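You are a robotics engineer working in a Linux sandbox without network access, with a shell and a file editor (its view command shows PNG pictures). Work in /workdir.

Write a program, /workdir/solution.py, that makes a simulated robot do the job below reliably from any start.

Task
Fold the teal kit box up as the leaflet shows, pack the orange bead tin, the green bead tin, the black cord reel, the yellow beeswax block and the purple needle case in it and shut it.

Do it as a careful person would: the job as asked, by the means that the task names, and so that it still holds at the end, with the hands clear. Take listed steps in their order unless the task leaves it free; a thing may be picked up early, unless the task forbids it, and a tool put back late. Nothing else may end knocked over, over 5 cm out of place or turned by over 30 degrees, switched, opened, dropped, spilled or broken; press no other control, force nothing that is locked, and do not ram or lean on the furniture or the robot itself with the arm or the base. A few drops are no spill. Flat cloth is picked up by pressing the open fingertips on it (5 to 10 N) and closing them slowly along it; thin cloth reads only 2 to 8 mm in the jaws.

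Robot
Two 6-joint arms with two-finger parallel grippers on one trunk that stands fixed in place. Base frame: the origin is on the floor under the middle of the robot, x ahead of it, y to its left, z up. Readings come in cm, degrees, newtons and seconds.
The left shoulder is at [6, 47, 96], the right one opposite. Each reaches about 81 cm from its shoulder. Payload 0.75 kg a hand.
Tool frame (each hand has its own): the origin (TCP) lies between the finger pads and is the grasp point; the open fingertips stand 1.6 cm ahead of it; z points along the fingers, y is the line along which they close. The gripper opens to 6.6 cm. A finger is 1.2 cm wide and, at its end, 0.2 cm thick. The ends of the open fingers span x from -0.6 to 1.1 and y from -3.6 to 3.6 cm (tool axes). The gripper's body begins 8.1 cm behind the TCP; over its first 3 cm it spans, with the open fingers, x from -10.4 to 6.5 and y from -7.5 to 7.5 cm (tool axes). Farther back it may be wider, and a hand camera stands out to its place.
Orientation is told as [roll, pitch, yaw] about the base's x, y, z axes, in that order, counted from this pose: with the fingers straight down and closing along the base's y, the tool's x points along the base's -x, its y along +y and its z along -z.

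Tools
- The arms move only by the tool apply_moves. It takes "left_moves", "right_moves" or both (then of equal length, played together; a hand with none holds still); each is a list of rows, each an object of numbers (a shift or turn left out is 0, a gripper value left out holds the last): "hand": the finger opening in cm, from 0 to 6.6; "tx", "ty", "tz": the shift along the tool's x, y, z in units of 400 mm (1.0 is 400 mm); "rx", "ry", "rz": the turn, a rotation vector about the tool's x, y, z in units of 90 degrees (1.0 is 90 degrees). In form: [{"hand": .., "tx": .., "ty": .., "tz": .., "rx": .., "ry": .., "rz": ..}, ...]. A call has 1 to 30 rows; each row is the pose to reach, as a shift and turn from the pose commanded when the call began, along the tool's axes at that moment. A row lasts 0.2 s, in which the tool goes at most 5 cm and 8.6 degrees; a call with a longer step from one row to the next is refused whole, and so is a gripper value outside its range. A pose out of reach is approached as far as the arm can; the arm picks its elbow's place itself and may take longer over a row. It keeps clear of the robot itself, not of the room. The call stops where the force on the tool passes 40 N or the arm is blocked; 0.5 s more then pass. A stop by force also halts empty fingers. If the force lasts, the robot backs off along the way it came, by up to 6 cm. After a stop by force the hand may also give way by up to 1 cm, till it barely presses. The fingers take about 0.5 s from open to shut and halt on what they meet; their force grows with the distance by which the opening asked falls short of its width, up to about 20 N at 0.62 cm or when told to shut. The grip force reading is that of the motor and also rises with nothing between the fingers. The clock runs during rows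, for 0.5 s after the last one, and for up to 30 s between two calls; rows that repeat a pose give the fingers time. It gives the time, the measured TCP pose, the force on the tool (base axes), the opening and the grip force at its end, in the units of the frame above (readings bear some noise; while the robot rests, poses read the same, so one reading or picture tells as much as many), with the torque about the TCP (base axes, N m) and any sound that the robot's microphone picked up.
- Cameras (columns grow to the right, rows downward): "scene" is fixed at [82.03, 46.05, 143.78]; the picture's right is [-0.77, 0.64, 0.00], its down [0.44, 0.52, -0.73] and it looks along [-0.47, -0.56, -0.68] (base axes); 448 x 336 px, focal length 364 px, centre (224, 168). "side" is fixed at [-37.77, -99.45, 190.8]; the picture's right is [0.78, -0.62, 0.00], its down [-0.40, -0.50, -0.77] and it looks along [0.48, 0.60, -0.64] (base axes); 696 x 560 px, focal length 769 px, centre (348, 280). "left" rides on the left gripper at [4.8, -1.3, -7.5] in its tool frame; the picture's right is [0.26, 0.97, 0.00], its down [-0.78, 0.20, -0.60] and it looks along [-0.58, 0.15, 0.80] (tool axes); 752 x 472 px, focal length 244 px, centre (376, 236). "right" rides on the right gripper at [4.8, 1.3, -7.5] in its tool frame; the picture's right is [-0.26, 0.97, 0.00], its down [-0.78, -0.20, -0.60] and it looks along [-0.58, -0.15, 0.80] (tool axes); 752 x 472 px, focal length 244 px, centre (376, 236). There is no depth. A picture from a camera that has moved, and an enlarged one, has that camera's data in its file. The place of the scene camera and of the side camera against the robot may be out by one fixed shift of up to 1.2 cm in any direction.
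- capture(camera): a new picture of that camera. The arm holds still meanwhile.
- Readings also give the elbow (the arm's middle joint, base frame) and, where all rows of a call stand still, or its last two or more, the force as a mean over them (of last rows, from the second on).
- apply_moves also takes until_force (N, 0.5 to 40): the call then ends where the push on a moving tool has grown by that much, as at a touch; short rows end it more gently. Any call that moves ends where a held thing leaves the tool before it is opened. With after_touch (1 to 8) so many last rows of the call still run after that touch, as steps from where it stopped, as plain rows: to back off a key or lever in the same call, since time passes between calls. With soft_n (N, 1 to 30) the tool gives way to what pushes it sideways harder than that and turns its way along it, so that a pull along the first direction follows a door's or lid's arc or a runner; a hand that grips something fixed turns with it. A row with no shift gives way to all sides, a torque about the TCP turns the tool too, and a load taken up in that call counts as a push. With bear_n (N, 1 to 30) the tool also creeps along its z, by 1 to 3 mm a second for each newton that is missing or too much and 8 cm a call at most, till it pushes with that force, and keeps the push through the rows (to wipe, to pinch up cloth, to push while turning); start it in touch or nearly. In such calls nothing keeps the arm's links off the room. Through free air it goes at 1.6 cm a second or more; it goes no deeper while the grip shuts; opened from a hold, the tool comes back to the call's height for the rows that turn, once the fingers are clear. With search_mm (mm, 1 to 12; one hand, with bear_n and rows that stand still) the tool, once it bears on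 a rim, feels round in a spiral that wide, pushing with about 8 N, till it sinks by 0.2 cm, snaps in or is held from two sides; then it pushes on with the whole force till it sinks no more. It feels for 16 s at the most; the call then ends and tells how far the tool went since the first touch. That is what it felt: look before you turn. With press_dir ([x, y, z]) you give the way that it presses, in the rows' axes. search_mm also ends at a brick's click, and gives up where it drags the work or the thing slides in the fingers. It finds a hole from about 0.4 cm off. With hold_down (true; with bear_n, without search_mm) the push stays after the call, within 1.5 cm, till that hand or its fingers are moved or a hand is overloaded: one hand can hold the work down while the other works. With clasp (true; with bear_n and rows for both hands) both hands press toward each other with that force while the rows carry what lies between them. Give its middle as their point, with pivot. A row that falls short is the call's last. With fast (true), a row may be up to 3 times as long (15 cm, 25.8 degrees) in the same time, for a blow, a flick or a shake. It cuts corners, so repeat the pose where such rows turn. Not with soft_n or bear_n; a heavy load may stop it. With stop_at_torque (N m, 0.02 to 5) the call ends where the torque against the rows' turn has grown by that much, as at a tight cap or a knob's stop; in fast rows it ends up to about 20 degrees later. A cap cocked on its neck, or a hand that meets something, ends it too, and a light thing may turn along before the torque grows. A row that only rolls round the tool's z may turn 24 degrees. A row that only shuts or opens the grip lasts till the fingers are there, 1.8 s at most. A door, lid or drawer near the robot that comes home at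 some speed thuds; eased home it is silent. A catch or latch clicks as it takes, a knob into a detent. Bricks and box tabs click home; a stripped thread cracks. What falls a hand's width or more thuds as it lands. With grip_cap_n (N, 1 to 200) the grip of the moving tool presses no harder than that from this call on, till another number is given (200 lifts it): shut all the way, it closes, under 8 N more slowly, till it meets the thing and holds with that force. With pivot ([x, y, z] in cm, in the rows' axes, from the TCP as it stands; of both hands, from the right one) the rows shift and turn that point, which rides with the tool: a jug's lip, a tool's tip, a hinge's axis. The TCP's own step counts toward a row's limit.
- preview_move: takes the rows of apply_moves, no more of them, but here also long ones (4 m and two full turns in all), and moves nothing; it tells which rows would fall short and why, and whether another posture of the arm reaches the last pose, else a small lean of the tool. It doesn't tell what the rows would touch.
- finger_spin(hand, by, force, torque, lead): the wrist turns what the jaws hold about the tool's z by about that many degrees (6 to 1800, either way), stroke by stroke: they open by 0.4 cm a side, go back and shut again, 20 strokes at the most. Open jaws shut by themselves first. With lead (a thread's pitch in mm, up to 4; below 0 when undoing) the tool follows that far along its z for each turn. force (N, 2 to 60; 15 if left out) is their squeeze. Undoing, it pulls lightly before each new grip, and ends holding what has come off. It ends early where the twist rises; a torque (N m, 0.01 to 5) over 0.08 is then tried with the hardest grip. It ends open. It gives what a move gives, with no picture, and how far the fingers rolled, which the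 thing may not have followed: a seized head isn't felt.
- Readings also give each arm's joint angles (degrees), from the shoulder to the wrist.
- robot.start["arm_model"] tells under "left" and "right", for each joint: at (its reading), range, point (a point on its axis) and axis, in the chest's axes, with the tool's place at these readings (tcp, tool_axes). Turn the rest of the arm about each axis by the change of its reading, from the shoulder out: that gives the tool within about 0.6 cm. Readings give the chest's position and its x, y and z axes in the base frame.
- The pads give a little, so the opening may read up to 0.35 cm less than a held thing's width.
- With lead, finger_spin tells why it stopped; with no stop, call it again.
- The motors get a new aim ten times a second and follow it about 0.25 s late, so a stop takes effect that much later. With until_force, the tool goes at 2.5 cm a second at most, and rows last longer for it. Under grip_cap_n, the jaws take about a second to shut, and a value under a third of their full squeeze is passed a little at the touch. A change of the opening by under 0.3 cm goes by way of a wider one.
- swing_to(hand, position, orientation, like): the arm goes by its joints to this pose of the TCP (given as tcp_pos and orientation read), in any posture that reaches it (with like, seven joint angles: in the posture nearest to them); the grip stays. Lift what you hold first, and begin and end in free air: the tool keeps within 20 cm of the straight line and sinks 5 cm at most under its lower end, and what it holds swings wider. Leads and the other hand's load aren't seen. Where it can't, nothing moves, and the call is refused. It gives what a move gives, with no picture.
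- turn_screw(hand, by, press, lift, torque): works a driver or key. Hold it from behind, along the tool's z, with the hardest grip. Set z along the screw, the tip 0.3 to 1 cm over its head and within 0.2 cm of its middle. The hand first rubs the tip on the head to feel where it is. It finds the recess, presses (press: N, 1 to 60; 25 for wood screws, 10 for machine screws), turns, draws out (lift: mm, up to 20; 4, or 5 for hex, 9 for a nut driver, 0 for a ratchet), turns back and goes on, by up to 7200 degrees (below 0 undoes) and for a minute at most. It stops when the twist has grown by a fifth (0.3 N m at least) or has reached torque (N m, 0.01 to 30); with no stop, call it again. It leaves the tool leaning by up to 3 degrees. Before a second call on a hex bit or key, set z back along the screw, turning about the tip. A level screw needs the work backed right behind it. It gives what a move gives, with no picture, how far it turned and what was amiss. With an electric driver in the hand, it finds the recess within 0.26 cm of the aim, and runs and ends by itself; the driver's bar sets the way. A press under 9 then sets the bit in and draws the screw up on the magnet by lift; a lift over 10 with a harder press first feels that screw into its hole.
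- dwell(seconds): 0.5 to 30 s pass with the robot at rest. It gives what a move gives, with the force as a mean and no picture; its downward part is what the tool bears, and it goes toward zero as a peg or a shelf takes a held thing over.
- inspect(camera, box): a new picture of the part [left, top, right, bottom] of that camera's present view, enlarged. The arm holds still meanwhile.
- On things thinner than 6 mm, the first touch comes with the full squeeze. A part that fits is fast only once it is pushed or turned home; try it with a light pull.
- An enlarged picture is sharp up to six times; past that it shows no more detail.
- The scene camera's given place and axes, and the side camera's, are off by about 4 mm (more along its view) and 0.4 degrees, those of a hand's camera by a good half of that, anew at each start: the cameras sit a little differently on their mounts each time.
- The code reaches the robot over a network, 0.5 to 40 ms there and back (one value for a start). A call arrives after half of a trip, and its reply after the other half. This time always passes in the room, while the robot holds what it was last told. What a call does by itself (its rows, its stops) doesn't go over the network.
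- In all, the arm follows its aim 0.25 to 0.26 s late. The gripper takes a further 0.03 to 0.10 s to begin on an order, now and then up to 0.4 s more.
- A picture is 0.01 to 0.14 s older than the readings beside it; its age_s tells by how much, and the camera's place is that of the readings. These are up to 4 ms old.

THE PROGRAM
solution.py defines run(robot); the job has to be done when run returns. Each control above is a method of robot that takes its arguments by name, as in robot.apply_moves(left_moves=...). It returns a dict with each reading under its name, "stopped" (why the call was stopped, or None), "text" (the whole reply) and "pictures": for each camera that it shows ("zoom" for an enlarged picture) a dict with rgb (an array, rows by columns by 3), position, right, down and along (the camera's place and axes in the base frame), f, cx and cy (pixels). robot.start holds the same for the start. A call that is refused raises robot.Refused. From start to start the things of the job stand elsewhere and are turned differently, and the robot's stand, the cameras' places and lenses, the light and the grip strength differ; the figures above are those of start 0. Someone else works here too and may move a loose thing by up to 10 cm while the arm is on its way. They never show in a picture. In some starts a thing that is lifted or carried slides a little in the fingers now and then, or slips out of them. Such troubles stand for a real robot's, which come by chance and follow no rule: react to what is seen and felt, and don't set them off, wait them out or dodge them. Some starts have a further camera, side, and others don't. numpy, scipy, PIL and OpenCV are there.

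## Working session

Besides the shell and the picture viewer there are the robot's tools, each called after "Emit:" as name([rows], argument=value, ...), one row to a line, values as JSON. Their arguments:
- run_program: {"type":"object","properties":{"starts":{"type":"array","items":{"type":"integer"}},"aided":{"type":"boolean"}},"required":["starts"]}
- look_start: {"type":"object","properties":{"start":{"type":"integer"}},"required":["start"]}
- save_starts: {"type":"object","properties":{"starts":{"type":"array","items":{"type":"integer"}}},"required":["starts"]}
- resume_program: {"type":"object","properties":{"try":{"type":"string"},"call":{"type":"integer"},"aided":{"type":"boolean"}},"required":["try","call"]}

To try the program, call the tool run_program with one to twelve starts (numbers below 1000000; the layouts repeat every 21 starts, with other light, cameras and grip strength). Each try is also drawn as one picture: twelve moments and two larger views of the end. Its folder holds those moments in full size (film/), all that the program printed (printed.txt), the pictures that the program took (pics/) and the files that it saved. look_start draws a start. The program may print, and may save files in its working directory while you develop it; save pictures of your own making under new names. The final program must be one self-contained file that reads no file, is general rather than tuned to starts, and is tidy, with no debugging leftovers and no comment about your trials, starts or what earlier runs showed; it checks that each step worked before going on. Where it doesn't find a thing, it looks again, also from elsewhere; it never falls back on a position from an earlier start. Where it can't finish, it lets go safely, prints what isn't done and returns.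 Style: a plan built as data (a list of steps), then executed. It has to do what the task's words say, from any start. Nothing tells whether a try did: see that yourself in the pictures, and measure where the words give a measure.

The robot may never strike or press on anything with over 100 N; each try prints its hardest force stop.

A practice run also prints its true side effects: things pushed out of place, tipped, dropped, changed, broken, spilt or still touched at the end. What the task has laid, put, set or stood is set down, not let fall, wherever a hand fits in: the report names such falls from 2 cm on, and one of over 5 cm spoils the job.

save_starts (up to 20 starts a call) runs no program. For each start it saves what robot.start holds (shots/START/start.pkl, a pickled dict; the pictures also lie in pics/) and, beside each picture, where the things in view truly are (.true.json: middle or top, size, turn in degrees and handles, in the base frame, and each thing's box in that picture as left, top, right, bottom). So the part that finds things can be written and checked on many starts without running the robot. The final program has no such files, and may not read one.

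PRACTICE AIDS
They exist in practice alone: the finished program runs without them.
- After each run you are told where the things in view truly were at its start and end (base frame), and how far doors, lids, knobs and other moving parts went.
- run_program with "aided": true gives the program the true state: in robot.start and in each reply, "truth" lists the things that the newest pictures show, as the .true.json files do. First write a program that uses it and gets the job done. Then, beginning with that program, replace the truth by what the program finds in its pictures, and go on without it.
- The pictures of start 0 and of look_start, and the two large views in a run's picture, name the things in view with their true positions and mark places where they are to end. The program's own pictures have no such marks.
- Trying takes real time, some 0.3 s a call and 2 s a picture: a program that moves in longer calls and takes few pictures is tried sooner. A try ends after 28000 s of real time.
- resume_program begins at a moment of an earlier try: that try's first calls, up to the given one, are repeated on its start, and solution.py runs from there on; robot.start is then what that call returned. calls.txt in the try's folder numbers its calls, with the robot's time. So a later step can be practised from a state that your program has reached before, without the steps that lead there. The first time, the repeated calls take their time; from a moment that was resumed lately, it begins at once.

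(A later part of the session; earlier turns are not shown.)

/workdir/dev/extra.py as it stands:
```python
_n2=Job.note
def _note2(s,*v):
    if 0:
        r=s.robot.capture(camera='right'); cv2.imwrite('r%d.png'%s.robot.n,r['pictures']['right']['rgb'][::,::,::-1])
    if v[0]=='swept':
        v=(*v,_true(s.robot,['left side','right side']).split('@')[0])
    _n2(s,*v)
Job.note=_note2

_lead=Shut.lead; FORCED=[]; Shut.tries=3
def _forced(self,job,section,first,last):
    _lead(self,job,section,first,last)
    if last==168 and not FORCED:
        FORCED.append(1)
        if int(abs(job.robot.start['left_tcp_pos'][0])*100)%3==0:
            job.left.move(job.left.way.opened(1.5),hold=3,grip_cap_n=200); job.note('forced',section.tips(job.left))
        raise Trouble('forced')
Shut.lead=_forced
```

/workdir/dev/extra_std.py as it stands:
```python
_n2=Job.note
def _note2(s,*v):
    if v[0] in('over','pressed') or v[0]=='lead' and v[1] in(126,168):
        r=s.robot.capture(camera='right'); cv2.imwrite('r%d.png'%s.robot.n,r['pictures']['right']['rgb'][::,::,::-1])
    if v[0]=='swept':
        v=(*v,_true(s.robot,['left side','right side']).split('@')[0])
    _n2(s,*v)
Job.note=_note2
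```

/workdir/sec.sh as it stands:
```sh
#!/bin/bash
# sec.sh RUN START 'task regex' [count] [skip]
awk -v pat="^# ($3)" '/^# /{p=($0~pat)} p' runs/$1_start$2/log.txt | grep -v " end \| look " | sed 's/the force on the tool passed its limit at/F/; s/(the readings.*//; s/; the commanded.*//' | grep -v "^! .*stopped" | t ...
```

```bash
cd /workdir; cp dev/extra_std.py dev/extra.py; grep "^! " runs/105_start61/log.txt runs/105_start68/log.txt runs/105_start71/log.txt | cut -c1-260; wc -l src/*
```

```text
runs/105_start61/log.txt:! left back ear: stopped in row 29 (left hand): the force on the tool passed its limit at 40 N (the readings are from after the stop); the commanded pose is now the measured one
runs/105_start61/log.txt:! left wing: stopped in row 2 (left hand): the force on the tool passed its limit at 47 N (the readings are from after the stop); the commanded pose is now the measured one
runs/105_start61/log.txt:! back wall: the box is out of reach
runs/105_start61/log.txt:! back wall: the box is out of reach
runs/105_start61/log.txt:! back wall: the box is out of reach
runs/105_start61/log.txt:! back wall: the box is out of reach
runs/105_start68/log.txt:! wall top: stopped in row 23 (left hand): the force on the tool passed its limit at 40 N (the readings are from after the stop); the commanded pose is now the measured one
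runs/105_start68/log.txt:! lid: the box is out of reach
runs/105_start68/log.txt:! lid: the box is out of reach
runs/105_start68/log.txt:! lid: the box is out of reach
runs/105_start71/log.txt:! lid: the flap's edge is caught on a finger
runs/105_start71/log.txt:! lid: forced
   357 src/a_core.py
   341 src/b_box.py
   270 src/c_room.py
   752 src/d_tasks.py
   579 src/e_job.py
  2299 total
```

```bash
cd /workdir; cat src/c_room.py
```

```text
# ---------------------------------------------------------------- seeing the table and the things

class Thing(NamedTuple):
    """Its hue and vividness are the angle and length of its tint; the slot is its place in the box.

    `fallen` is how much lighter than the table the colourless side is that it shows once it has fallen over.
    """
    name: str
    length: float
    width: float
    height: float
    hue: tuple
    vivid: tuple
    slot: tuple
    fallen: tuple = (0, 0)

    @property
    def round(self):
        return self.length == self.width

    @property
    def radius(self):
        return self.length / 2 if self.round else np.hypot(self.length, self.width) / 2

    def grasp(self, closing, lean):
        """The hand round this thing at the origin, closing in a direction and leaning across it."""
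        rot = turn(level(closing) * lean) @ aim_tool(-UP, level(closing))
        span = self.width if self.round else np.interp(abs(cos(closing)), [0, 1], [self.width, self.length])
        return Way(on_table(ZERO, 0.55 + 0.6 * abs(sin(lean))), rot, grip=min(WIDE, span + 2))


THINGS = [Thing('yellow beeswax block', 4.0, 2.8, 1.8, (-79, 12), (0.45, 3), (-3.7, -2.0, 0)),
          Thing('purple needle case', 5.8, 2.0, 1.7, (66, 20), (0.25, 3), (3.0, -2.0, 0)),
          Thing('orange bead tin', 3.7, 3.7, 2.0, (-22, 20), (0.3, 3), (-4.5, 2.2, 90), (0.12, 3)),
          Thing('green bead tin', 3.7, 3.7, 2.0, (-153, 14), (0.3, 3), (4.5, 2.2, 90), (0.12, 3)),
          Thing('black cord reel', 3.0, 3.0, 2.2, (-50, 15), (0.13, 0.4), (0, 2.5, 0), (-3, -0.7))]
WHITE_TINT = -0.04 + 0.16j


def grid_points(corner, shape, cell, height):
    xs, ys = np.mgrid[:shape[0], :shape[1]] * cell
    return np.dstack([xs + corner[0], ys + corner[1], np.full(shape, TABLE + height)])


class TopView:
    """Pictures merged into one from straight above, in colours relative to the bare table's."""

    def __init__(self, views, points, bare):
        layers = [np.full(points.shape, np.nan)]
        for view in views:
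            table = view.colours(bare[None])[0]
            table = table[table[:, 0] > 0.78 * table[:, 1]]  # neither out of view nor behind the box
            if len(table) > 15:
                layers.append(np.log(view.colours(points) / np.median(table, 0)))
        count = np.isfinite(layers).sum(0)
        logs = np.nan_to_num(np.take_along_axis(np.sort(layers, 0), count[None] // 2, 0)[0])
        tint = logs[..., 0] - logs[..., 1] + 1j * (logs[..., 2] - logs[..., 1])
        self.points, self.seen, self.tint = points, count[..., 0] > 0, tint
        self.hue, self.vivid, self.light = np.degrees(np.angle(tint)), abs(tint), logs.max(2)
        self.teal = (abs(wrap(self.hue - 168)) < 16) & (self.vivid > 0.1)
        self.odd = (self.vivid > 0.11) | (self.light < -0.7)

    def like(self, thing):
        """How much each point looks like the thing, which may have fallen over, and may glare if it is a tin."""
        tint = np.where((self.light > 0.08) & ('tin' in thing.name), 2 * self.tint - WHITE_TINT, self.tint)
        in_range = (abs(tint) > thing.vivid[0]) & (abs(tint) < thing.vivid[1]) & (self.light > -0.9)
        fallen = (abs(self.tint - WHITE_TINT) < 0.09) & (self.light > thing.fallen[0]) & (self.light < thing.fallen[1])
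        return np.exp(-0.5 * (wrap(np.degrees(np.angle(tint)) - thing.hue[0]) / thing.hue[1]) ** 2) * in_range + 0.6 * fallen


def disc(outer, inner=-1.0):
    size = int(outer)
    distance = np.hypot(*np.mgrid[-size:size + 1, -size:size + 1])
    kernel = (distance <= outer) & (distance > inner)
    return kernel / kernel.sum()


def spot_thing(thing, top, allowed):
    """Where a patch of the thing's colour and size stands alone, if anywhere."""
    cell = top.points[1, 0, 0] - top.points[0, 0, 0]
    like, ring = top.like(thing), disc((thing.radius + 1.3) / cell, (thing.radius + 0.5) / cell)
    score = cv2.filter2D(like, -1, disc(thing.width * 0.42 / cell))
    score = allowed * (score - cv2.filter2D(like + 0.7 * (top.odd & ~top.teal) + 0.4 * ~top.seen, -1, ring))
    if score.max() < 0.22:
        return None
    best = ndimage.label(score > 0.85 * score.max())[0]
    return top.points[best == best.flat[score.argmax()]].mean(0)[:2]


def measure_thing(thing, view, near, bare):
    """A thing's middle and the direction of its length, from its outline in a close picture."""
    top = TopView([view], grid_points(near - 6, (120, 120), 0.1, thing.height / 2), bare)
    distance = norm(top.points[..., :2] - near, axis=2)
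    solid = ndimage.binary_fill_holes(top.odd & ~top.teal & (distance < thing.radius + 1.5))
    labels = ndimage.label(ndimage.binary_opening(solid, disc(4) > 0))[0]
    votes = np.bincount(labels.ravel(), (distance < thing.width / 2).ravel())[1:]
    if not votes.any():
        return None
    blob = labels == votes.argmax() + 1
    middle, sides, angle = cv2.minAreaRect(top.points[blob][:, :2].astype(np.float32))
    fits = all(-0.6 < seen - true < 2.0 for seen, true in zip(sorted(sides), (thing.width, thing.length)))
    if not fits or not top.seen[ndimage.binary_dilation(blob, iterations=2)].all():
        return None
    if max(THINGS, key=lambda other: top.like(other)[blob].sum()) is not thing:
        return None
    return np.array([*middle, angle + 90 * (sides[1] > sides[0])])


# ---------------------------------------------------------------- the room

def block(xs, ys, zs):
    return [(x, y, z) for x in xs for y in ys for z in zs]


def finger_backs(width):
    """Points on the backs of the opened fingers, from their ends up."""
    return np.array([(x, side * (width / 2 + 0.2 + 0.3 * up), TIP - up) for up in (0, 2, 4) for side in (1, -1) for x in (-0.6, 0.8)])


HAND_BODY = np.array(block((-2.7, 1.9), (-7.6, 7.6), (-7.1, -9.9)) + block((6.6,), (-3.3, 3.3), (-6.8,))
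                     + block((-11.9,), (-2.7, 2.7), (-9.2, -13.6)) + block((-4.3, 2.5), (0,), (-16, -23)))
WHOLE_HAND = np.concatenate([HAND_BODY, block((0,), (-3.4, 0, 3.4), (TIP, -1)) + block((0,), (-5.5, 0, 5.5), (-4, -7))
                             + block((-9, -6, 4), (-2.7, 2.7), (-8,))])
TABLE_EDGE, PLATFORM_EDGE, PLATFORM_TOP, MAST_FRONT, TRUNK_FRONT = 24.5, 20.3, 83.3, 13.0, 16.5
LEAFLET_SLOPE, CLUTTER_HEIGHT = 0.3, 9.0
MAP_CORNER, MAP_CELL, MAP_SHAPE = np.array([10.0, -40.0]), 0.25, (300, 440)
MAP_POINTS = grid_points(MAP_CORNER, MAP_SHAPE, MAP_CELL, 0)


def lookup(image, points):
    cells = ((points[..., :2] - MAP_CORNER) / MAP_CELL + 0.5).astype(int)
    return image[np.clip(cells[..., 0], 0, MAP_SHAPE[0] - 1), np.clip(cells[..., 1], 0, MAP_SHAPE[1] - 1)]


def distance_to(points, others):
    return KDTree(others[:, :2]).query(points[..., :2])[0]


class Room:
    """What stands in the way of the hands and of the box."""

    def __init__(self):
        self.to_clutter, self.far_edge = np.full(MAP_SHAPE, 50.0), np.full(MAP_SHAPE, 63.0)
        self.table, self.usable, self.rightmost = None, None, -24.0

    def chart(self, views, box):
        """Maps the bare table, the floor round it and whatever large stands behind the box and to its left."""
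        x, y = MAP_POINTS[..., 0], MAP_POINTS[..., 1]
        to_box = distance_to(MAP_POINTS, box.points(FACES))
        top = TopView(views, MAP_POINTS, MAP_POINTS[(to_box > 2.5) & (to_box < 5.5) & (x > 25)][::9])
        white = (top.vivid > 0.06) & (abs(top.hue - 105) < 50) & (x > 60)
        odd = (top.odd | white | ~top.seen) & (to_box > 1.8)
        labels = ndimage.label(ndimage.binary_closing(odd & ((x > 63) | (x > 28) & (y > 22)), iterations=2))[0]
        clutter = (np.bincount(labels.ravel()) * MAP_CELL ** 2 > 45)[labels] & (labels > 0)
        self.to_clutter = ndimage.distance_transform_edt(~clutter) * MAP_CELL
        edge = np.where(clutter & (x > 60), x, 76).min(0)
        self.far_edge = np.tile(ndimage.minimum_filter1d(edge, int(10 / MAP_CELL)), (MAP_SHAPE[0], 1))
        floor = cv2.morphologyEx(np.uint8(ndimage.binary_closing(top.odd & (to_box > 1.8), iterations=2)), cv2.MORPH_OPEN, np.uint8(disc(15) > 0))
        self.usable = (self.to_clutter > 1.5) & (floor == 0) & (x > 22) & (y > -32)
        self.table = MAP_POINTS[~odd & (x > 25) & (x < 62) & (y > -24) & (self.to_clutter > 2)][::23]

    def bare(self, box):
        """Points of the table that the box doesn't cover."""
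        return self.table[distance_to(self.table, box.points(FACES)) > 4]

    def leeway(self, side, tcp, rot):
        """How much room (about in cm) the arm has to spare in these poses, and its joint angles."""
        q, stretch = inverse(side, tcp, rot)
        body = tcp[..., None, :] + HAND_BODY @ np.swapaxes(rot, -1, -2)
        x, height = body[..., 0], body[..., 2] - TABLE
        room = np.minimum.reduce([np.maximum(x - PLATFORM_EDGE, body[..., 2] - PLATFORM_TOP), x - MAST_FRONT,
                                  lookup(self.far_edge, body) + LEAFLET_SLOPE * height - x,
                                  np.maximum(lookup(self.to_clutter, body) - 1, height - CLUTTER_HEIGHT)]).min(-1)
        joints = np.degrees(np.minimum(q - JOINT_LOW, JOINT_HIGH - q)).min(-1) / 5
        on_top = np.maximum(tcp[..., 0] - TABLE_EDGE, tcp[..., 2] - TABLE - 3)
        off_trunk = np.maximum.reduce([tcp[..., 0] - TABLE_EDGE, tcp[..., 2] - TABLE - 11, x.min(-1) - TRUNK_FRONT])
        return np.minimum.reduce([room, joints, on_top, off_trunk, 58.8 - stretch, stretch - 25]), q

    def leeway_at(self, side, ways, places):
        """The least leeway along waypoints that belong to something at the origin, at each place of it."""
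        axes, origins = turn(places[:, 2:] * UP), places * [1, 1, 0]
        least, joints = np.full(len(places), 9.0), np.full((len(places), 6), np.nan)
        for way in ways:
            i = np.flatnonzero(least > -2)
            if len(i):
                room, q = self.leeway(side, origins[i] + axes[i] @ way.tcp, axes[i] @ way.rot)
                least[i] = np.minimum(least[i], np.where((abs(q - joints[i]) > 2.6).any(1), -9, room))
                joints[i] = q
        return least

    def clearance(self, side, tcps, rots, box, floor=3.0):
        """The leeway in each pose of a way through free air, over the table's things and the box."""
        room, q = self.leeway(side, tcps, rots)
        hand = tcps[:, None] + WHOLE_HAND @ np.swapaxes(rots, -1, -2)
        height = hand[..., 2] - TABLE
        room = np.minimum(room, height.min(1) - floor)
        room = np.minimum(room, np.maximum(lookup(self.to_clutter, hand) - 0.5, height - CLUTTER_HEIGHT).min(1))
        if box:
            room = np.minimum(room, KDTree(box.points(FACES)).query(hand)[0].min(1) - 1.2)
        return np.where(abs(np.diff(q, axis=0, prepend=q[:1])).max(1) > 2.6, -9, room)

    def gap_at(self, box, places):
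        """How far the card stays from the clutter, the robot and the table's right end with the box at each place."""
        outline = box.moved(ZERO).points(EDGES[::11])
        points = outline @ np.swapaxes(turn(places[:, 2:] * UP), 1, 2) + (places * [1, 1, 0])[:, None]
        nearest = np.where(outline[:, 2] > TABLE + 2, PLATFORM_EDGE + 1, MAST_FRONT + 1)
        overhang = points[..., 1].mean(1) - self.rightmost
        return np.minimum(np.minimum(lookup(self.to_clutter, points), points[..., 0] - nearest).min(1), overhang - 1)


# ---------------------------------------------------------------- looking

BEST_PIXEL = np.array([376.0, 120.0])
HAND_PICTURE = np.array([752, 472])


def clear_of_fingers(side, local):
    """Which points, given in a hand camera's axes, that camera can see."""
    clear = np.zeros(HAND_PICTURE[::-1], np.uint8)
    clear[8:-8, 8:-8] = 1
    cv2.fillPoly(clear, [np.int32(o * HAND_LENS[0] + HAND_LENS[1]) for o in finger_outlines(side)], 0)
    pixels = HAND_LENS[1] + HAND_LENS[0] * local[..., :2] / np.maximum(local[..., 2:], 0.1)
    pixels = np.clip(pixels, 0, HAND_PICTURE - 1).astype(int)
    return clear[pixels[..., 1], pixels[..., 0]] > 0


def zoom_box(arm, points):
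    """The part of a hand camera's picture that just holds these points."""
    way = arm.where(ZERO)
    local = (points - way.point - way.rot @ arm.mount[0]) @ way.rot @ arm.mount[1]
    pixels = np.clip(HAND_LENS[1] + HAND_LENS[0] * local[:, :2] / np.maximum(local[:, 2:], 0.1), 0, HAND_PICTURE)
    half = HAND_PICTURE * np.clip(((np.ptp(pixels, axis=0) + 50) / HAND_PICTURE).max(), 0.35, 0.99) / 2
    middle = np.clip((pixels.min(0) + pixels.max(0)) / 2, half, HAND_PICTURE - half)
    return [int(value) for value in (*(middle - half), *(middle + half))]


class Lookouts:
    """Poses from which a hand's camera is aimed at one of some spots, with room to spare."""

    def __init__(self, arm, room, box, spots, distances, slants):
        self.arm = arm
        ray = arm.mount[1] @ [*(BEST_PIXEL - HAND_LENS[1]) / HAND_LENS[0], 1]
        upright = aim_tool(-UP, Y) @ aim_tool(ray, Y).T
        tilts = turn([slant * level(way) for slant in slants for way in range(0, 360, 45 if slant else 360)])
        rots = (tilts[:, None] @ turn(np.arange(0, 360, 30)[:, None] * UP) @ upright).reshape(-1, 3, 3)
        sights = rots @ ray / norm(ray)
        eyes = np.concatenate([spot - distance * sights for spot in spots for distance in distances])
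        rots, sights = (np.concatenate([a] * len(spots) * len(distances)) for a in (rots, sights))
        tcps = eyes - rots @ arm.mount[0]
        spare, joints = room.leeway(arm.side, tcps, rots)
        hand = tcps[:, None] + WHOLE_HAND @ np.swapaxes(rots, -1, -2)
        good = (spare > 2) & (hand[..., 2].min(1) > TABLE + 9)
        if box:
            good &= KDTree(box.points(FACES)).query(hand)[0].min(1) > 4
        if not good.any():
            raise Trouble(f'the {arm.side} hand has no place to look from')
        self.eyes, self.rots, self.sights, self.tcps, self.joints = (a[good] for a in (eyes, rots, sights, tcps, joints))

    def sees(self, points):
        """Which of the points each pose has in view."""
        return clear_of_fingers(self.arm.side, (points - self.eyes[:, None]) @ (self.rots @ self.arm.mount[1]))

    @property
    def effort(self):
        return abs(self.joints - self.arm.joints).max(1)

    def way(self, i):
        return Way(self.tcps[i], self.rots[i], ZERO)
```

```bash
cd /workdir; cat src/e_job.py
```

```text
# ---------------------------------------------------------------- where the box can stand

GRID = np.mgrid[28:59:2, -2:47:2, -180:180:10]
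PLACES = GRID.reshape(3, -1).T.astype(float)
PARKS = {'left': Way(np.array([28.0, 48, 108]), FINGERS_DOWN, ZERO),
         'right': Way(np.array([30.0, -46, 108]), FINGERS_DOWN, ZERO)}


def grid_links():
    """Pairs of neighbouring places, and how far the card shifts and turns between them."""
    cells, links = np.indices(GRID.shape[1:]).reshape(3, -1).T, []
    for step in np.mgrid[-1:2, -1:2, -1:2].reshape(3, -1).T[14:]:
        ends = cells + step
        ends[:, 2] %= GRID.shape[3]
        keep = np.flatnonzero(np.all((ends >= 0) & (ends < GRID.shape[1:]), 1))
        links.append((keep, np.ravel_multi_index(ends[keep].T, GRID.shape[1:]), np.tile(step * [2, 2, 2.5], (len(keep), 1))))
    return [np.concatenate(part) for part in zip(*links)]


LINKS = grid_links()


BALANCE, SLUGGISHNESS = np.array([0, 4.5]), 170
WORKPLACE = np.array([38.0, 12.0])
LEANS = (0, -12, 12, -24, 24, -35, 35, -43, 43)


def handles(box):
    """Ways to take hold of the box at the origin: pinching a raised side, or pressing on the flat card."""
    pinches, spots = [], [BALANCE]
    for side, sign in (('left', -1), ('right', 1)):
        if box[side + ' side'] > 45:
            spot = along_card((2.8, box[side + ' side']), face=0)
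            pinches += [Way(on_table(((8.65 + spot[0]) * sign, 1), spot[1]), aim_tool(-UP, X * flip), grip=0) for flip in (1, -1)]
        elif box[side + ' side'] < 8:
            spots += [(10.7 * sign, -8.6), (10.7 * sign, 8.4)]
    return pinches + [Way(on_table(spot, CARD), aim_tool(-UP, Y * flip), grip=0.8)
                      for spot in spots for flip in (1, -1) if len(pinches) < 4]


def trailing(hold):
    """The links that flat card follows when it is dragged by one spot, and so trails behind it."""
    first, _, step = LINKS
    spot, spin = hold.point[:2], np.radians(step[:, 2] * 4)
    lever = spot - BALANCE
    arm = (lever @ [1, 1j]) * np.exp(1j * (np.radians(PLACES[first, 2]) + spin / 2))
    swing = np.imag(np.conj(arm) * (step[:, :2] @ [1, 1j])) + spin * (lever @ spot)
    return abs(swing / (lever @ lever + SLUGGISHNESS) - spin) < 0.035


# ---------------------------------------------------------------- the job

class Job:
    """What is known about the box, the things and the room, and the moves that all tasks share."""

    def __init__(self, robot):
        self.robot, self.room = robot, Room()
        self.left, self.right = self.arms = Arm(robot, 'left'), Arm(robot, 'right')
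        self.left.other, self.right.other = self.right, self.left
        self.box, self.things, self.views, self.maps = None, {}, [], {}
        self.parked, self.stuck, self.astray, self.held_at = set(), set(), set(), []
        self.active = self.left

    def note(self, *values):
        pass

    # ------------------------------------------------------------ getting about

    def travel(self, arm, way, alone=True):
        """Goes by the joints to a waypoint in free air, over the lowest arch that clears everything."""
        other = arm.other
        if alone and other.side not in self.parked:
            self.travel(other, PARKS[other.side], alone=False)
            self.parked.add(other.side)
        self.parked.discard(arm.side)
        self.active = arm
        first, last, routes = arm.joints, inverse(arm.side, way.tcp, way.rot)[0], []
        for before, after in ((0, 0), (0, 7), (7, 0), (7, 7), (0, 16), (16, 0), (16, 16), (28, 28)):
            corners = [first, first - np.radians(before) * np.eye(6)[1], last - np.radians(after) * np.eye(6)[1], last]
            poses = [forward(arm.side, q)[:2] for q in densify(corners, 0.16)]
            room = self.room.clearance(arm.side, *map(np.array, zip(*poses)), self.box)
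            spare = min(0, room.min() - min(2, room[0], room[-1]) + 0.3)
            routes.append((spare, [corners[i] for i, lift in ((1, before), (2, after)) if lift]))
            if spare == 0:
                break
        for q in max(routes, key=lambda route: route[0])[1]:
            arm.swing(Way(*forward(arm.side, q)[:2], ZERO))
        arm.swing(way._replace(grip=None, force=ZERO))

    def let_go(self):
        """Opens both hands where they are and draws them back clear of the box."""
        top = self.box.points(EDGES)[:, 2].max() - TABLE if self.box else 0
        for arm in self.arms[::-1]:
            for _ in range(2 * (arm.side not in self.parked)):
                try:
                    arm.rise(arm.way.point[2] - TABLE + 1.2)
                    arm.move(arm.way.shifted(-5 * arm.way.rot[:, 2]))
                    arm.rise(max(12, top + 4))
                    break
                except Trouble:
                    continue

    # ------------------------------------------------------------ looking

    def shoot(self, arm, points=None):
        if arm.width < WIDE - 0.2:
            arm.move(arm.way.opened(WIDE), hold=1)
        if points is None:
            return View(self.robot.capture(camera=arm.side)['pictures'][arm.side], arm)
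        return View(self.robot.inspect(camera=arm.side, box=zoom_box(arm, points))['pictures']['zoom'], arm)

    def visit(self, lookouts, score):
        """Goes to the best lookout that the arm finds a way to."""
        for _ in range(4):
            best = score.argmax()
            try:
                self.travel(lookouts.arm, lookouts.way(best))
                return best
            except Trouble:
                score = score - 9 * (norm(lookouts.joints - lookouts.joints[best], axis=1) < 0.5)
        raise Trouble(f'the {lookouts.arm.side} hand gets to no place to look from')

    def scan(self, arm, area, views, count):
        """Adds pictures until each point of an area has been seen twice from nearby, or for `count` times."""
        spots = area[np.linspace(0, len(area) - 1, 9).astype(int)]
        lookouts = Lookouts(arm, self.room, self.box, spots, (32, 42), (0, 22))
        sees = lookouts.sees(area) & (norm(area - lookouts.eyes[:, None], axis=2) < 48)
        for _ in range(count):
            seen = sum((np.isfinite(view.colours(area[None])[0, :, 0]) & (norm(area - view.eye, axis=1) < 48)
                        for view in views), np.zeros(len(area)))
            gain = sees @ np.clip(2 - seen, 0, 2) ** 2 / len(area)
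            if gain.max() < 0.04:
                break
            self.visit(lookouts, gain - 0.02 * lookouts.effort)
            views.append(self.shoot(arm))

    @staticmethod
    def match_blank(guesses, view):
        """The best fit of the flat blank to one picture whose camera may be well off."""
        fits = []
        for guess in guesses:
            box = refine(guess, [view], guess.state, FLAT_DOUBT, (2.5, 1.6, 0.8, 0.4, 0.2, 0.15), wobble=LOOSE_CAMERA)[0]
            found, due = agreement(box, [view])
            fits.append((found.sum() - 0.4 * due.sum(), found.sum() / max(due.sum(), 60), box, view.match(box, 0.15)))
            view.wobble = np.zeros(6)
            view.pose_camera()
        return max(fits, key=lambda fit: fit[0])[1:]

    def find_blank(self):
        """Finds the flat blank, from high above the table."""
        area = grid_points((22, -10), (11, 15), 4, 0).reshape(-1, 3)
        lookouts = Lookouts(self.left, self.room, None, [on_table((43, y)) for y in (6, 16, 26)], (48,), (0, 15, 25))
        score = lookouts.sees(area).mean(1) - 0.1 * lookouts.effort
        for _ in range(5):
            used = self.visit(lookouts, score)
            view, scene = self.shoot(self.left), View(self.robot.capture(camera='scene')['pictures']['scene'])
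            guesses = search(Box([42, 18] + [0] * (STATE - 2)), [view, scene], 20)
            share, box, match = self.match_blank([fine for guess in guesses for fine in search(guess, [view], 4, 0)], view)
            if share > 0.65:
                return box, match
            score -= 0.5 * (norm(lookouts.joints - lookouts.joints[used], axis=1) < 1)
        raise Trouble("the flat box isn't to be seen")

    def calibrate(self):
        """Learns the arms' zero errors and the cameras' seats from varied pictures of the blank."""
        self.box, first = self.find_blank()
        matches, points = [first], self.box.points(EDGES[::12])
        spots = [self.box.at(x, y) for x, y in ((0, 5), (-9, -6), (9, -6), (-8, 17), (8, 17))]
        for arm, distances, slants in ((self.left, (22, 30), (0, 20, 35)), (self.right, (24, 32, 42), (0, 20, 35, 50))):
            lookouts = Lookouts(arm, self.room, self.box, spots, distances, slants)
            worth = lookouts.sees(points).mean(1) / norm(lookouts.eyes - points.mean(0), axis=1)
            novelty, chosen = np.full(len(worth), 2.0), []
            for _ in range(7):
                chosen.append((worth * novelty).argmax())
                novelty = np.minimum(novelty, norm((lookouts.joints - lookouts.joints[chosen[-1]]) * [2, 2, 2, 1.3, 1.6, 0.6], axis=1))
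            for i in sorted(chosen, key=lambda i: -lookouts.joints[i, 5] * np.sign(arm.joints[5])):
                self.visit(lookouts, -norm(lookouts.joints - lookouts.joints[i], axis=1))
                view = self.shoot(arm)
                share, _, match = self.match_blank(search(self.box, [view], 8, 10), view)
                matches += [match] * int(share > 0.6)
            if sum(match.view.arm is arm for match in matches) < 3:
                raise Trouble(f"the {arm.side} hand's camera doesn't make out the box")
        for scale in (3, 1, 0.3, 0.08):
            self.box = adjust(self.box, matches, self.box.state, FLAT_DOUBT, scale, arms=self.arms)[0]
        for arm in self.arms:
            arm.take_stock()
        self.views = [match.view for match in matches]

    def survey(self):
        """Calibrates, maps the table and finds the five things."""
        self.calibrate()
        self.scan(self.right, grid_points((25, -26), (11, 11), 4, 0).reshape(-1, 3), self.views, 4)
        self.scan(self.left, grid_points((28, 18), (12, 10), 4, 0).reshape(-1, 3), self.views, 2)
        self.room.chart(self.views, self.box)
        self.spot(THINGS, self.views)
        for thing in THINGS:
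            if thing not in self.things:
                self.seek(thing)
        self.room.rightmost = min(place[1] for place in self.things.values())

    def spot(self, things, views, slack=0):
        """Tells which of these things show in the pictures, and notes where if they are more than `slack` off."""
        top = TopView(views, MAP_POINTS + UP * 1.9, self.room.bare(self.box))
        spots = {thing: spot for thing in things if (spot := spot_thing(thing, top, self.room.usable)) is not None}
        for thing, spot in spots.items():
            if norm(spot - self.things.get(thing, ZERO)[:2]) > slack:
                like = top.like(thing) * (norm(top.points[..., :2] - spot, axis=2) < thing.radius + 0.3)
                offsets = (top.points[..., :2] - spot) @ [1, 1j]
                self.things[thing] = np.array([*spot, np.degrees(np.angle(np.sum(like * offsets ** 2))) / 2])
        return list(spots)

    def seek(self, thing):
        """Looks for a thing round where it was last seen, then all over the table."""
        last_seen = [place[:2] for other, place in self.things.items() if other is thing]
        for middle in last_seen + [(42, -10), (42, 12), (42, 32), (38, 52)]:
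            views = []
            area = grid_points(np.subtract(middle, 16), (9, 9), 4, 0).reshape(-1, 3)
            self.scan(self.left if middle[1] > 5 else self.right, area[(area[:, 0] > 22) & (area[:, 0] < 66)], views, 3)
            if views and self.spot([thing], views):
                return
        raise Trouble(f"the {thing.name} isn't to be found")

    def look(self, expected=None, looks=1):
        """Fits the model to new pictures; the creases that were worked on may be far from what is expected."""
        expected = expected or {}
        prior = self.box.folded(expected)
        for _ in range(3):
            if self.look_near(prior, list(expected), looks):
                return
            views = [self.views[-1], View(self.robot.capture(camera='scene')['pictures']['scene'])]
            guesses = [fine for guess in search(prior, views, 24, count=4) for fine in search(guess, views[:1], 4, 10, 1)]
            fits = [fit_box(guess, views[:1], self.doubt(guess, list(expected)))[0] for guess in guesses]
            prior = prior.moved(max(fits, key=lambda fit: merit(fit, views[:1])).place)
        raise Trouble("the box can't be made out")

    @staticmethod
    def doubt(box, worked, bent=3):
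        """How far each part of the state may be off."""
        doubt = {name: bent if box[name] > 20 else 3 if abs(box[name]) > 0.5 or bent > 3 else 0.05 for name in NAMES[1:]}
        doubt.update({name: (40, 9)[name == 'inner wall'] for name in worked})
        if box['front wall'] > UPRIGHT:
            doubt.update({name: 1 for name in LOCKED if name != 'front wall' or name not in worked})
        return np.array([3, 3, 10, *doubt.values()], float)

    def look_near(self, prior, worked, looks):
        """Takes pictures of where the box should be until the model fits them; False if it never does."""
        moved = CARRIED[EDGE_PANEL][:, [NAMES.index(name) for name in worked]].any(1)
        outline, focus = prior.points(EDGES[::10]), prior.points(EDGES[moved | ~moved.any()][::4])
        lookouts = Lookouts(self.left, self.room, prior, [outline.mean(0), (outline.mean(0) + focus.mean(0)) / 2], (30, 37), (0, 17, 32))
        score = (lookouts.sees(outline).mean(1) + lookouts.sees(focus).mean(1) - 0.07 * lookouts.effort
                 - 0.006 * norm(lookouts.eyes - focus.mean(0), axis=1) - 0.5 * lookouts.sights[:, 2])
        self.views = []
        for count in range(4):
            used = self.visit(lookouts, score)
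            score -= 0.6 * (lookouts.sights @ lookouts.sights[used] > cos(26))
            self.views = self.views[-2:] + [self.shoot(self.left, outline if count < 2 else None)]
            fits = [fit_box(prior, self.views, self.doubt(prior, worked))]
            if fits[0][2] < 0.8:
                fits += [fit_box(guess, self.views, self.doubt(prior, worked, (3, 9)[count > 1]))
                         for start in [prior] + [self.box] * (count > 0) for guess in search(start, self.views, 12, 30, 1)]
            box, spread, share = max(fits, key=lambda fit: merit(fit[0], self.views))
            self.note('look', count, share, spread[[SLOT[name] for name in worked]])
            sharp = all(spread[SLOT[name]] < 1.2 + 2 * count for name in worked if name in SEEN_WELL)
            if share > 0.8 - 0.07 * count and sharp and count + 1 >= looks:
                self.update(box.folded(LOCKED) if box['front wall'] > UPRIGHT else box)
                return True
        return False

    def update(self, box):
        """Takes a new state of the box; what is packed goes along with it."""
< truncated lines 273-328 >
...ells + k * count, cells + len(holds) * count, np.full(len(cells), 22.0)))
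            if held[-1] and here[cells].min() < 4:
                starts.append(k * count + cells[here[cells].argmin()])
                in_vain = sum(by is arm and norm(point - hold.placed(box.place).point) < 1.5 for by, point in self.held_at)
                fresh += starts[-1:] if in_vain < 2 else []
        if not starts:
            raise Trouble('the box is out of reach')
        first, last, cost = (np.concatenate(part) for part in zip(*links))
        graph = sparse.csr_matrix((cost, (first, last)), shape=(count * (len(holds) + 1),) * 2)
        costs, sources, _ = csgraph.dijkstra(graph, False, fresh or starts, return_predecessors=True, min_only=True)
        worth, still = np.zeros(count), np.ones(count, bool)
        for i, task in enumerate(tasks[:7]):
            if task not in self.maps:
                self.maps[task] = np.minimum(self.fitness(task, box, PLACES).max(0), self.room.gap_at(box, PLACES) + 0.5)
            still &= self.maps[task] > (1.2 if i else 0.8)
            worth += still * (22 + 3 * np.minimum(self.maps[task], 3)) * bool(task.course(box, 1))
            box = box.folded(task.outcome)
        worth += (14 * np.minimum(self.maps[tasks[0]], 3) - 3 * toll - 18 * self.crowding(self.workspace(tasks[0]), PLACES)
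                  - 1e4 * (self.maps[tasks[0]] <= 0.35) - 900 * (self.maps[tasks[0]] <= 0.8))
        totals = costs - np.tile(worth, len(holds) + 1)
        nodes = [totals.argmin()]
        if totals[nodes[0]] > 5e3:
            raise Trouble(f'there is no room to work on the {tasks[0].name}')
        while sources[nodes[0]] >= 0:
            nodes.insert(0, sources[nodes[0]])
        self.note('route', PLACES[nodes[-1] % count], self.maps[tasks[0]][nodes[-1] % count], costs[nodes[-1]], len({node // count for node in nodes}))
        holds_used, cells = np.divmod(nodes, count)
        return *holds[holds_used[0]], PLACES[cells[np.cumprod(holds_used == holds_used[0]) > 0]], PLACES[cells]

    def slide(self, arm, hold, places):
        """Slides the box through places."""
        first = hold.placed(self.box.place)
        path = [hold.placed(place) for place in places[min(1, len(places) - 1):]]
        self.held_at.append((arm, first.point))
        self.travel(arm, first.shifted(UP * 7))
        if hold.grip:
            arm.settle(first.shifted(UP * 1.2), within=0.3, tries=1)
            arm.move(first, step=0.5)
            arm.bear(first, press=7, hold=3)
            arm.bear(*path, press=7, hold=3)
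            self.note('dragged', hold.point[:2], places[-1], path[-1].point - arm.where().point)
            arm.bear(path[-1].shifted((path[-1].point - arm.where().point) * [1, 1, 0]), press=7, hold=3)
            arm.way = arm.where()
        else:
            arm.move(first.shifted(UP * 4).opened(4.5), first.opened(4.5), hold=1)
            arm.move(first, hold=2)
            if arm.width < 0.08:
                return arm.rise(9)
            arm.move(*[way.shifted(UP * 0.15) for way in [first] + path], angle=7)
            arm.move(path[-1], hold=1)
            arm.move(path[-1].opened(4.5), hold=1)
        arm.rise(9)
        self.update(self.box.moved(places[-1]))

    def clear_away(self, task, places):
        """Puts aside what is in the way of the box at these places and of the task at the last; tells if anything was."""
        card, workspace = self.box.moved(ZERO).points(FACES), self.workspace(task)
        uses = [(card, place) for place in places[2:]] + [(workspace, places[-1])]
        blocking = {thing: None for points, place in uses for thing, gap in self.gaps(points, place[None]).items() if gap < 0.9}
        taken = np.concatenate([points @ turn(UP * place[2]).T + place * [1, 1, 0] for points, place in [(card, self.box.place)] + uses])
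        for thing in blocking:
            if thing in self.stuck:
                raise Trouble(f"the {thing.name} is in the box's way")
            spots = self.free_spots(thing, taken)
            spots[:, 3] += 0.5 * abs(norm(spots[:, :2] - WORKPLACE, axis=1) - task.ASIDE)
            self.note('aside', thing.name, len(spots))
            if not self.transfer(thing, spots, 0):
                self.stuck.add(thing)
        return bool(blocking)

    def make_ready(self, tasks):
        """Brings the box to a place where the first task can be done, and tells how to do it there."""
        task, self.stuck = tasks[0], set()
        for _ in range(14):
            if not self.ready(task):
                arm, hold, stretch, route = self.choose_route(tasks)
                if not self.clear_away(task, route):
                    self.slide(arm, hold, stretch)
                    self.stuck = set()
            elif not self.clear_away(task, self.box.place[None]):
                self.held_at = []
                return task.choices[self.fitness(task, self.box, self.box.place[None]).argmax()]
            self.look()
        raise Trouble(f"the box doesn't get to a place for the {task.name}")

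    # ------------------------------------------------------------ moving the things

    def free_spots(self, thing, taken):
        """Places on the table for a thing, as rows of x, y, direction and cost."""
        spots = grid_points((29, self.room.rightmost), (13, int((66 - self.room.rightmost) / 2.5)), 2.5, 0).reshape(-1, 3)
        others = np.array([on_table(place) for other, place in self.things.items() if other is not thing])
        room = np.minimum.reduce([distance_to(spots, taken) - 1, distance_to(spots, others) - 1.5,
                                  lookup(self.room.to_clutter, spots) - 1]) - thing.radius
        return np.array([(x, y, angle, -min(spare, 4)) for (x, y, _), spare in zip(spots, room) if spare > 1.5
                         for angle in range(0, 360, 45)]).reshape(-1, 4)

    def onward(self, thing, spots, slots):
        """For each spot, the leeway with which a hand could take a thing on from there to one of its slots."""
        best = np.full(len(spots), -9.0)
        for arm in self.arms:
            for closing, lean in ((closing, lean) for closing in (90, 270) for lean in LEANS):
                ways = [thing.grasp(closing, lean).shifted(UP * height) for height in (0, 7)]
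                at_slot = self.room.leeway_at(arm.side, ways, slots).max()
                best = np.maximum(best, np.minimum(at_slot, self.room.leeway_at(arm.side, ways, spots)))
        return best.reshape(-1, 8).max(1).repeat(8) if thing.round else best

    def grasps(self, thing, arm):
        """Ways to grasp the thing where it lies, for the thing at the origin, each with its cost."""
        place, card, options = self.things[thing], KDTree(np.vstack([self.box.points(EDGES), self.box.points(FACES)])), []
        others = [(spot[:2], other.radius * 0.9) for other, spot in self.things.items() if other is not thing]
        for closing in range(0, 360, 15) if thing.round else (0, 65, 90, 115, 180, 245, 270, 295):
            for lean in LEANS:
                way = thing.grasp(closing, lean)
                spare = self.room.leeway_at(arm.side, [way, way.shifted(UP * 7)], place[None])[0]
                if spare > 0.4:
                    fingers = way.placed(place).tcp + finger_backs(way.grip) @ way.placed(place).rot.T
                    room = min(card.query(fingers)[0].min() - 0.5, *[norm(fingers[:4, :2] - at, axis=1).min() - radius for at, radius in others])
                    awkward = closing % 180 != 90 and not thing.round
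                    wall_between = card.query(np.linspace(fingers[4], fingers[6], 9))[0].min() < 1.1
                    options.append((abs(lean) / 8 + 4 * awkward + 3 * (abs(lean) > 40) + 30 * wall_between
                                    - min(spare, 2.5) - 4 * min(room, 1.2), closing, way))
        return options

    def low_path(self, arm, thing, first, last):
        """Waypoints, bowed round the shoulder, on which a held thing just clears the table, the other things and the card."""
        others = [(*place[:2], TABLE + 2.5, other.radius) for other, place in self.things.items() if other is not thing]
        obstacles = np.vstack([np.pad(self.box.points(EDGES), ((0, 0), (0, 1))), others])
        path = [first] + between(first, last, 2, 6)
        spokes = np.array([way.point - SHOULDER[arm.side] for way in path]) * [1, 1, 0]
        radii = norm(spokes, axis=1)
        path = [way.shifted(spoke * max(0, min(radii[0], radii[-1], 30) / radius - 1)) for way, spoke, radius in zip(path, spokes, radii)]
        gaps = norm(np.array([way.point for way in path])[:, None, :2] - obstacles[:, :2], axis=2) - obstacles[:, 3]
        heights = obstacles[:, 2] - TABLE + 0.9 - 1.2 * np.maximum(0, gaps - thing.radius - 1.2)
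        return [way.shifted(UP * max(1.3, height)).opened(0) for way, height in zip(path, heights.max(1))]

    def choose_transfer(self, thing, targets, floor):
        """The arm, the grasp and the target for the cheapest way of moving a thing to one of the targets."""
        options, passable, place = [], [], self.things[thing]
        for arm in self.arms:
            enough = len(options) + (900 if floor else 70)
            for cost, closing, way in sorted(self.grasps(thing, arm), key=lambda option: option[0]):
                if len(options) > enough:
                    break
                places = targets[:, :3] - UP * (closing + 90) * thing.round
                spare = self.room.leeway_at(arm.side, [way, way.shifted(UP * 6)], places)
                costs = cost + targets[:, 3] - np.minimum(spare, 2.5) + abs(wrap(places[:, 2] - place[2])) / 120
                if thing.round or closing % 180 == 90 or not floor:
                    options += [(costs[i] + (arm is self.right), arm, way, places[i]) for i in np.argsort(costs) if spare[i] > 0.4][:6]
        for cost, arm, way, target in sorted(options, key=lambda option: option[0])[:150]:
            path = self.low_path(arm, thing, way.placed(place), way.placed(target))
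            height = max(each.point[2] for each in path) - way.point[2]
            room = self.room.clearance(arm.side, np.array([w.tcp for w in path]), np.array([w.rot for w in path]), self.box, 0)
            if room.min() > -0.1 and height < 7.5:
                passable.append((cost + height, arm, way, target))
                if len(passable) > 11:
                    break
        return min(passable, key=lambda option: option[0])[1:] if passable else None

    def transfer(self, thing, targets, floor):
        """Moves a thing to the best of some targets; False if no hand can get it to any of them."""
        for count in range(5):
            choice = len(targets) and (self.choose_transfer(thing, targets, floor) or self.choose_transfer(thing, targets[::23], floor))
            if not choice:
                return False
            arm, way, target = choice
            before = self.things[thing]
            self.travel(arm, way.placed(before).shifted(UP * 7))
            view = self.shoot(arm)
            seen = measure_thing(thing, view, before[:2], self.room.bare(self.box))
            self.note('measured', arm.side, before, seen, target)
            if seen is None:
                in_view = self.spot([thing], [view])
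                if not in_view:
                    self.seek(thing)
                if not (in_view and count):
                    continue
                seen = self.things[thing]
            seen[2] = before[2] + wrap(seen[2] - before[2], 90) * (not thing.round)
            self.things[thing] = seen
            if norm(seen[:2] - before[:2]) < 1.5 and abs(seen[2] - before[2]) < 20:
                break
        else:
            raise Trouble(f"the {thing.name} can't be made out")
        self.astray.add(thing)
        self.carry(arm, thing, way.placed(self.things[thing]), way.placed(target), floor)
        self.astray.remove(thing)
        self.things[thing] = target.copy()
        return True

    def carry(self, arm, thing, pick, put, floor):
        """Picks a thing up, carries it low and sets it down on a floor."""
        path, put = self.low_path(arm, thing, pick, put), put.shifted(UP * floor)
        arm.settle(pick.shifted(UP * 2.6), within=0.15)
        arm.move(pick, step=1, hold=1)
        arm.move(pick.opened(0), hold=3, grip_cap_n=12)
        width, top = arm.width, np.argmax([way.point[2] for way in path]) + 1
        short = np.clip(arm.where().point[2] - pick.point[2], 0, 0.6)
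        path = [way.shifted(UP * short) for way in path]
        for ways in ([], path[:1], path[1:top], path[top:]):
            if ways:
                arm.settle(*ways, within=0.2, tries=2, step=3.3)
            self.note('carry', arm.width, short, arm.where().point - arm.way.point, max([0] + [way.point[2] - pick.point[2] for way in ways]))
            if not min(thing.width, thing.height) - 0.6 < arm.width < thing.length + 0.6:
                raise Trouble(f"the {thing.name} isn't in the hand")
        arm.move(put.opened(0), step=1, hold=2)
        arm.move(put.opened(width + 0.9), hold=2, grip_cap_n=200)
        arm.move(put.shifted(UP * 6).opened(None))
        arm.rise(10)

    # ------------------------------------------------------------ carrying out the plan

    def attempt(self, tasks):
        """One go at the first of the tasks, and a look at what came of it."""
        task = tasks[0]
        try:
            choice = self.make_ready(tasks)
            expected = task.attempt(self, choice) or {}
        except Trouble as trouble:
            print(f'{task.name}: {trouble}')
            self.let_go()
            expected = {}
        self.look({name: expected.get(name, self.box[name]) for name in task.outcome}, task.looks)
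        while self.astray:
            self.seek(self.astray.pop())
        task.review(self)

    def carry_out(self, tasks, later):
        """Works on a step's tasks, the handiest first, until all are done."""
        tried = dict.fromkeys(tasks, 0)
        while pending := [task for task in tasks if not task.done(self)]:
            pending.sort(key=lambda task: (tried[task] // task.patience, not tried[task] % task.patience, not self.ready(task)))
            if tried[pending[0]] == pending[0].tries:
                raise Trouble(f"the {pending[0].name} doesn't stay as it should")
            tried[pending[0]] += 1
            self.attempt(pending + later)


FLAT_DOUBT = np.array([20, 20, 30] + [0.01] * (STATE - 3))
LOOSE_CAMERA = np.array([2, 2, 2, 0.06, 0.06, 0.06])
SEEN_WELL = [name for name in NAMES if name not in ('wall top', 'inner wall', 'flap')]


def run(robot):
    job, plan = Job(robot), make_plan()
    try:
        job.survey()
        while plan:
            job.carry_out(plan[0][1], [task for _, tasks in plan[1:] for task in tasks])
            plan.pop(0)
    except Trouble as trouble:
        print(f'Stopped, because {trouble}. Not done: ' + '; '.join(text for text, _ in plan) + '.')
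        job.let_go()
```

```bash
cd /workdir; ./sec.sh 105 61 'back wall' 40 | cut -c1-220; echo ------; ./sec.sh 105 68 lid 40 | cut -c1-220; ls runs/105_start61 runs/105_start68 | head -70
```

```text
# back wall call 510 t=913
! back wall: the box is out of reach
= est FW90 WT83 IW96 BW-3 LID3 FL68 LS90 LF90 LB103 LW95 RS90 RF90 RB103 RW99 @54.0,7.6,27
= tru FW89 WT82 IW98 FL68 LS89 LF90 LB102 LW95 RS89 RF90 RB102 RW99 @53.4,8.5,28 t0
# back wall call 517 t=922
! back wall: the box is out of reach
= est FW90 WT83 IW96 BW-1 FL68 LS90 LF90 LB103 LW95 RS90 RF90 RB103 RW99 @54.0,7.6,27
= tru FW89 WT82 IW98 FL68 LS89 LF90 LB102 LW95 RS89 RF90 RB102 RW99 @53.4,8.5,28 t0
# back wall call 524 t=929
! back wall: the box is out of reach
= est FW90 WT83 IW96 FL68 LS90 LF90 LB103 LW95 RS90 RF90 RB103 RW99 @54.0,7.6,27
= tru FW89 WT82 IW98 FL68 LS89 LF90 LB102 LW95 RS89 RF90 RB102 RW99 @53.4,8.5,28 t0
# back wall call 531 t=936
! back wall: the box is out of reach
= est FW90 WT83 IW96 FL68 LS90 LF90 LB103 LW95 RS90 RF90 RB103 RW99 @54.0,7.6,27
= tru FW89 WT82 IW97 FL68 LS89 LF90 LB102 LW95 RS89 RF90 RB102 RW99 @53.4,8.5,28 t0
TROUBLE the back wall doesn't stay as it should
------
# lid call 716 t=1224
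! lid: the box is out of reach
= est FW90 WT83 IW96 BW33 LID3 FL54 LS90 LF90 LB91 LW100 RS90 RF90 RB102 RW97 @31.3,2.9,-27
= tru FW89 WT89 IW90 BW36 FL55 LS89 LF90 LB92 LW99 RS91 RF90 RB103 RW96 @31.5,2.9,-27 t0
# lid call 723 t=1232
! lid: the box is out of reach
= est FW90 WT83 IW96 BW33 LID3 FL54 LS90 LF90 LB91 LW100 RS90 RF90 RB103 RW97 @31.4,2.9,-27
= tru FW89 WT89 IW90 BW36 FL55 LS89 LF90 LB92 LW99 RS91 RF90 RB103 RW96 @31.5,2.9,-27 t0
# lid call 730 t=1240
! lid: the box is out of reach
= est FW90 WT83 IW96 BW34 LID1 FL55 LS90 LF90 LB92 LW100 RS90 RF90 RB103 RW97 @31.3,2.9,-27
= tru FW89 WT89 IW90 BW36 FL55 LS89 LF90 LB92 LW99 RS91 RF90 RB103 RW96 @31.5,2.9,-27 t0
TROUBLE the lid doesn't stay as it should
runs/105_start61:
calls.txt
ck_106.pkl
ck_129.pkl
ck_140.pkl
ck_154.pkl
ck_163.pkl
ck_172.pkl
ck_182.pkl
ck_191.pkl
ck_221.pkl
ck_235.pkl
ck_247.pkl
ck_291.pkl
ck_328.pkl
ck_338.pkl
ck_370.pkl
ck_398.pkl
ck_417.pkl
ck_42.pkl
ck_429.pkl
ck_452.pkl
ck_462.pkl
ck_474.pkl
ck_500.pkl
ck_510.pkl
ck_517.pkl
ck_524.pkl
ck_531.pkl
ck_84.pkl
ck_94.pkl
film
film.png
log.txt
map.png
pics
printed.txt
solution.py

runs/105_start68:
calls.txt
ck_108.pkl
ck_132.pkl
ck_142.pkl
ck_155.pkl
ck_168.pkl
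ck_177.pkl
ck_186.pkl
ck_196.pkl
ck_205.pkl
ck_235.pkl
ck_255.pkl
ck_276.pkl
ck_292.pkl
ck_325.pkl
ck_345.pkl
ck_389.pkl
ck_399.pkl
ck_42.pkl
ck_433.pkl
ck_443.pkl
ck_455.pkl
ck_476.pkl
ck_486.pkl
ck_498.pkl
ck_508.pkl
ck_540.pkl
ck_550.pkl
ck_607.pkl
ck_633.pkl
```

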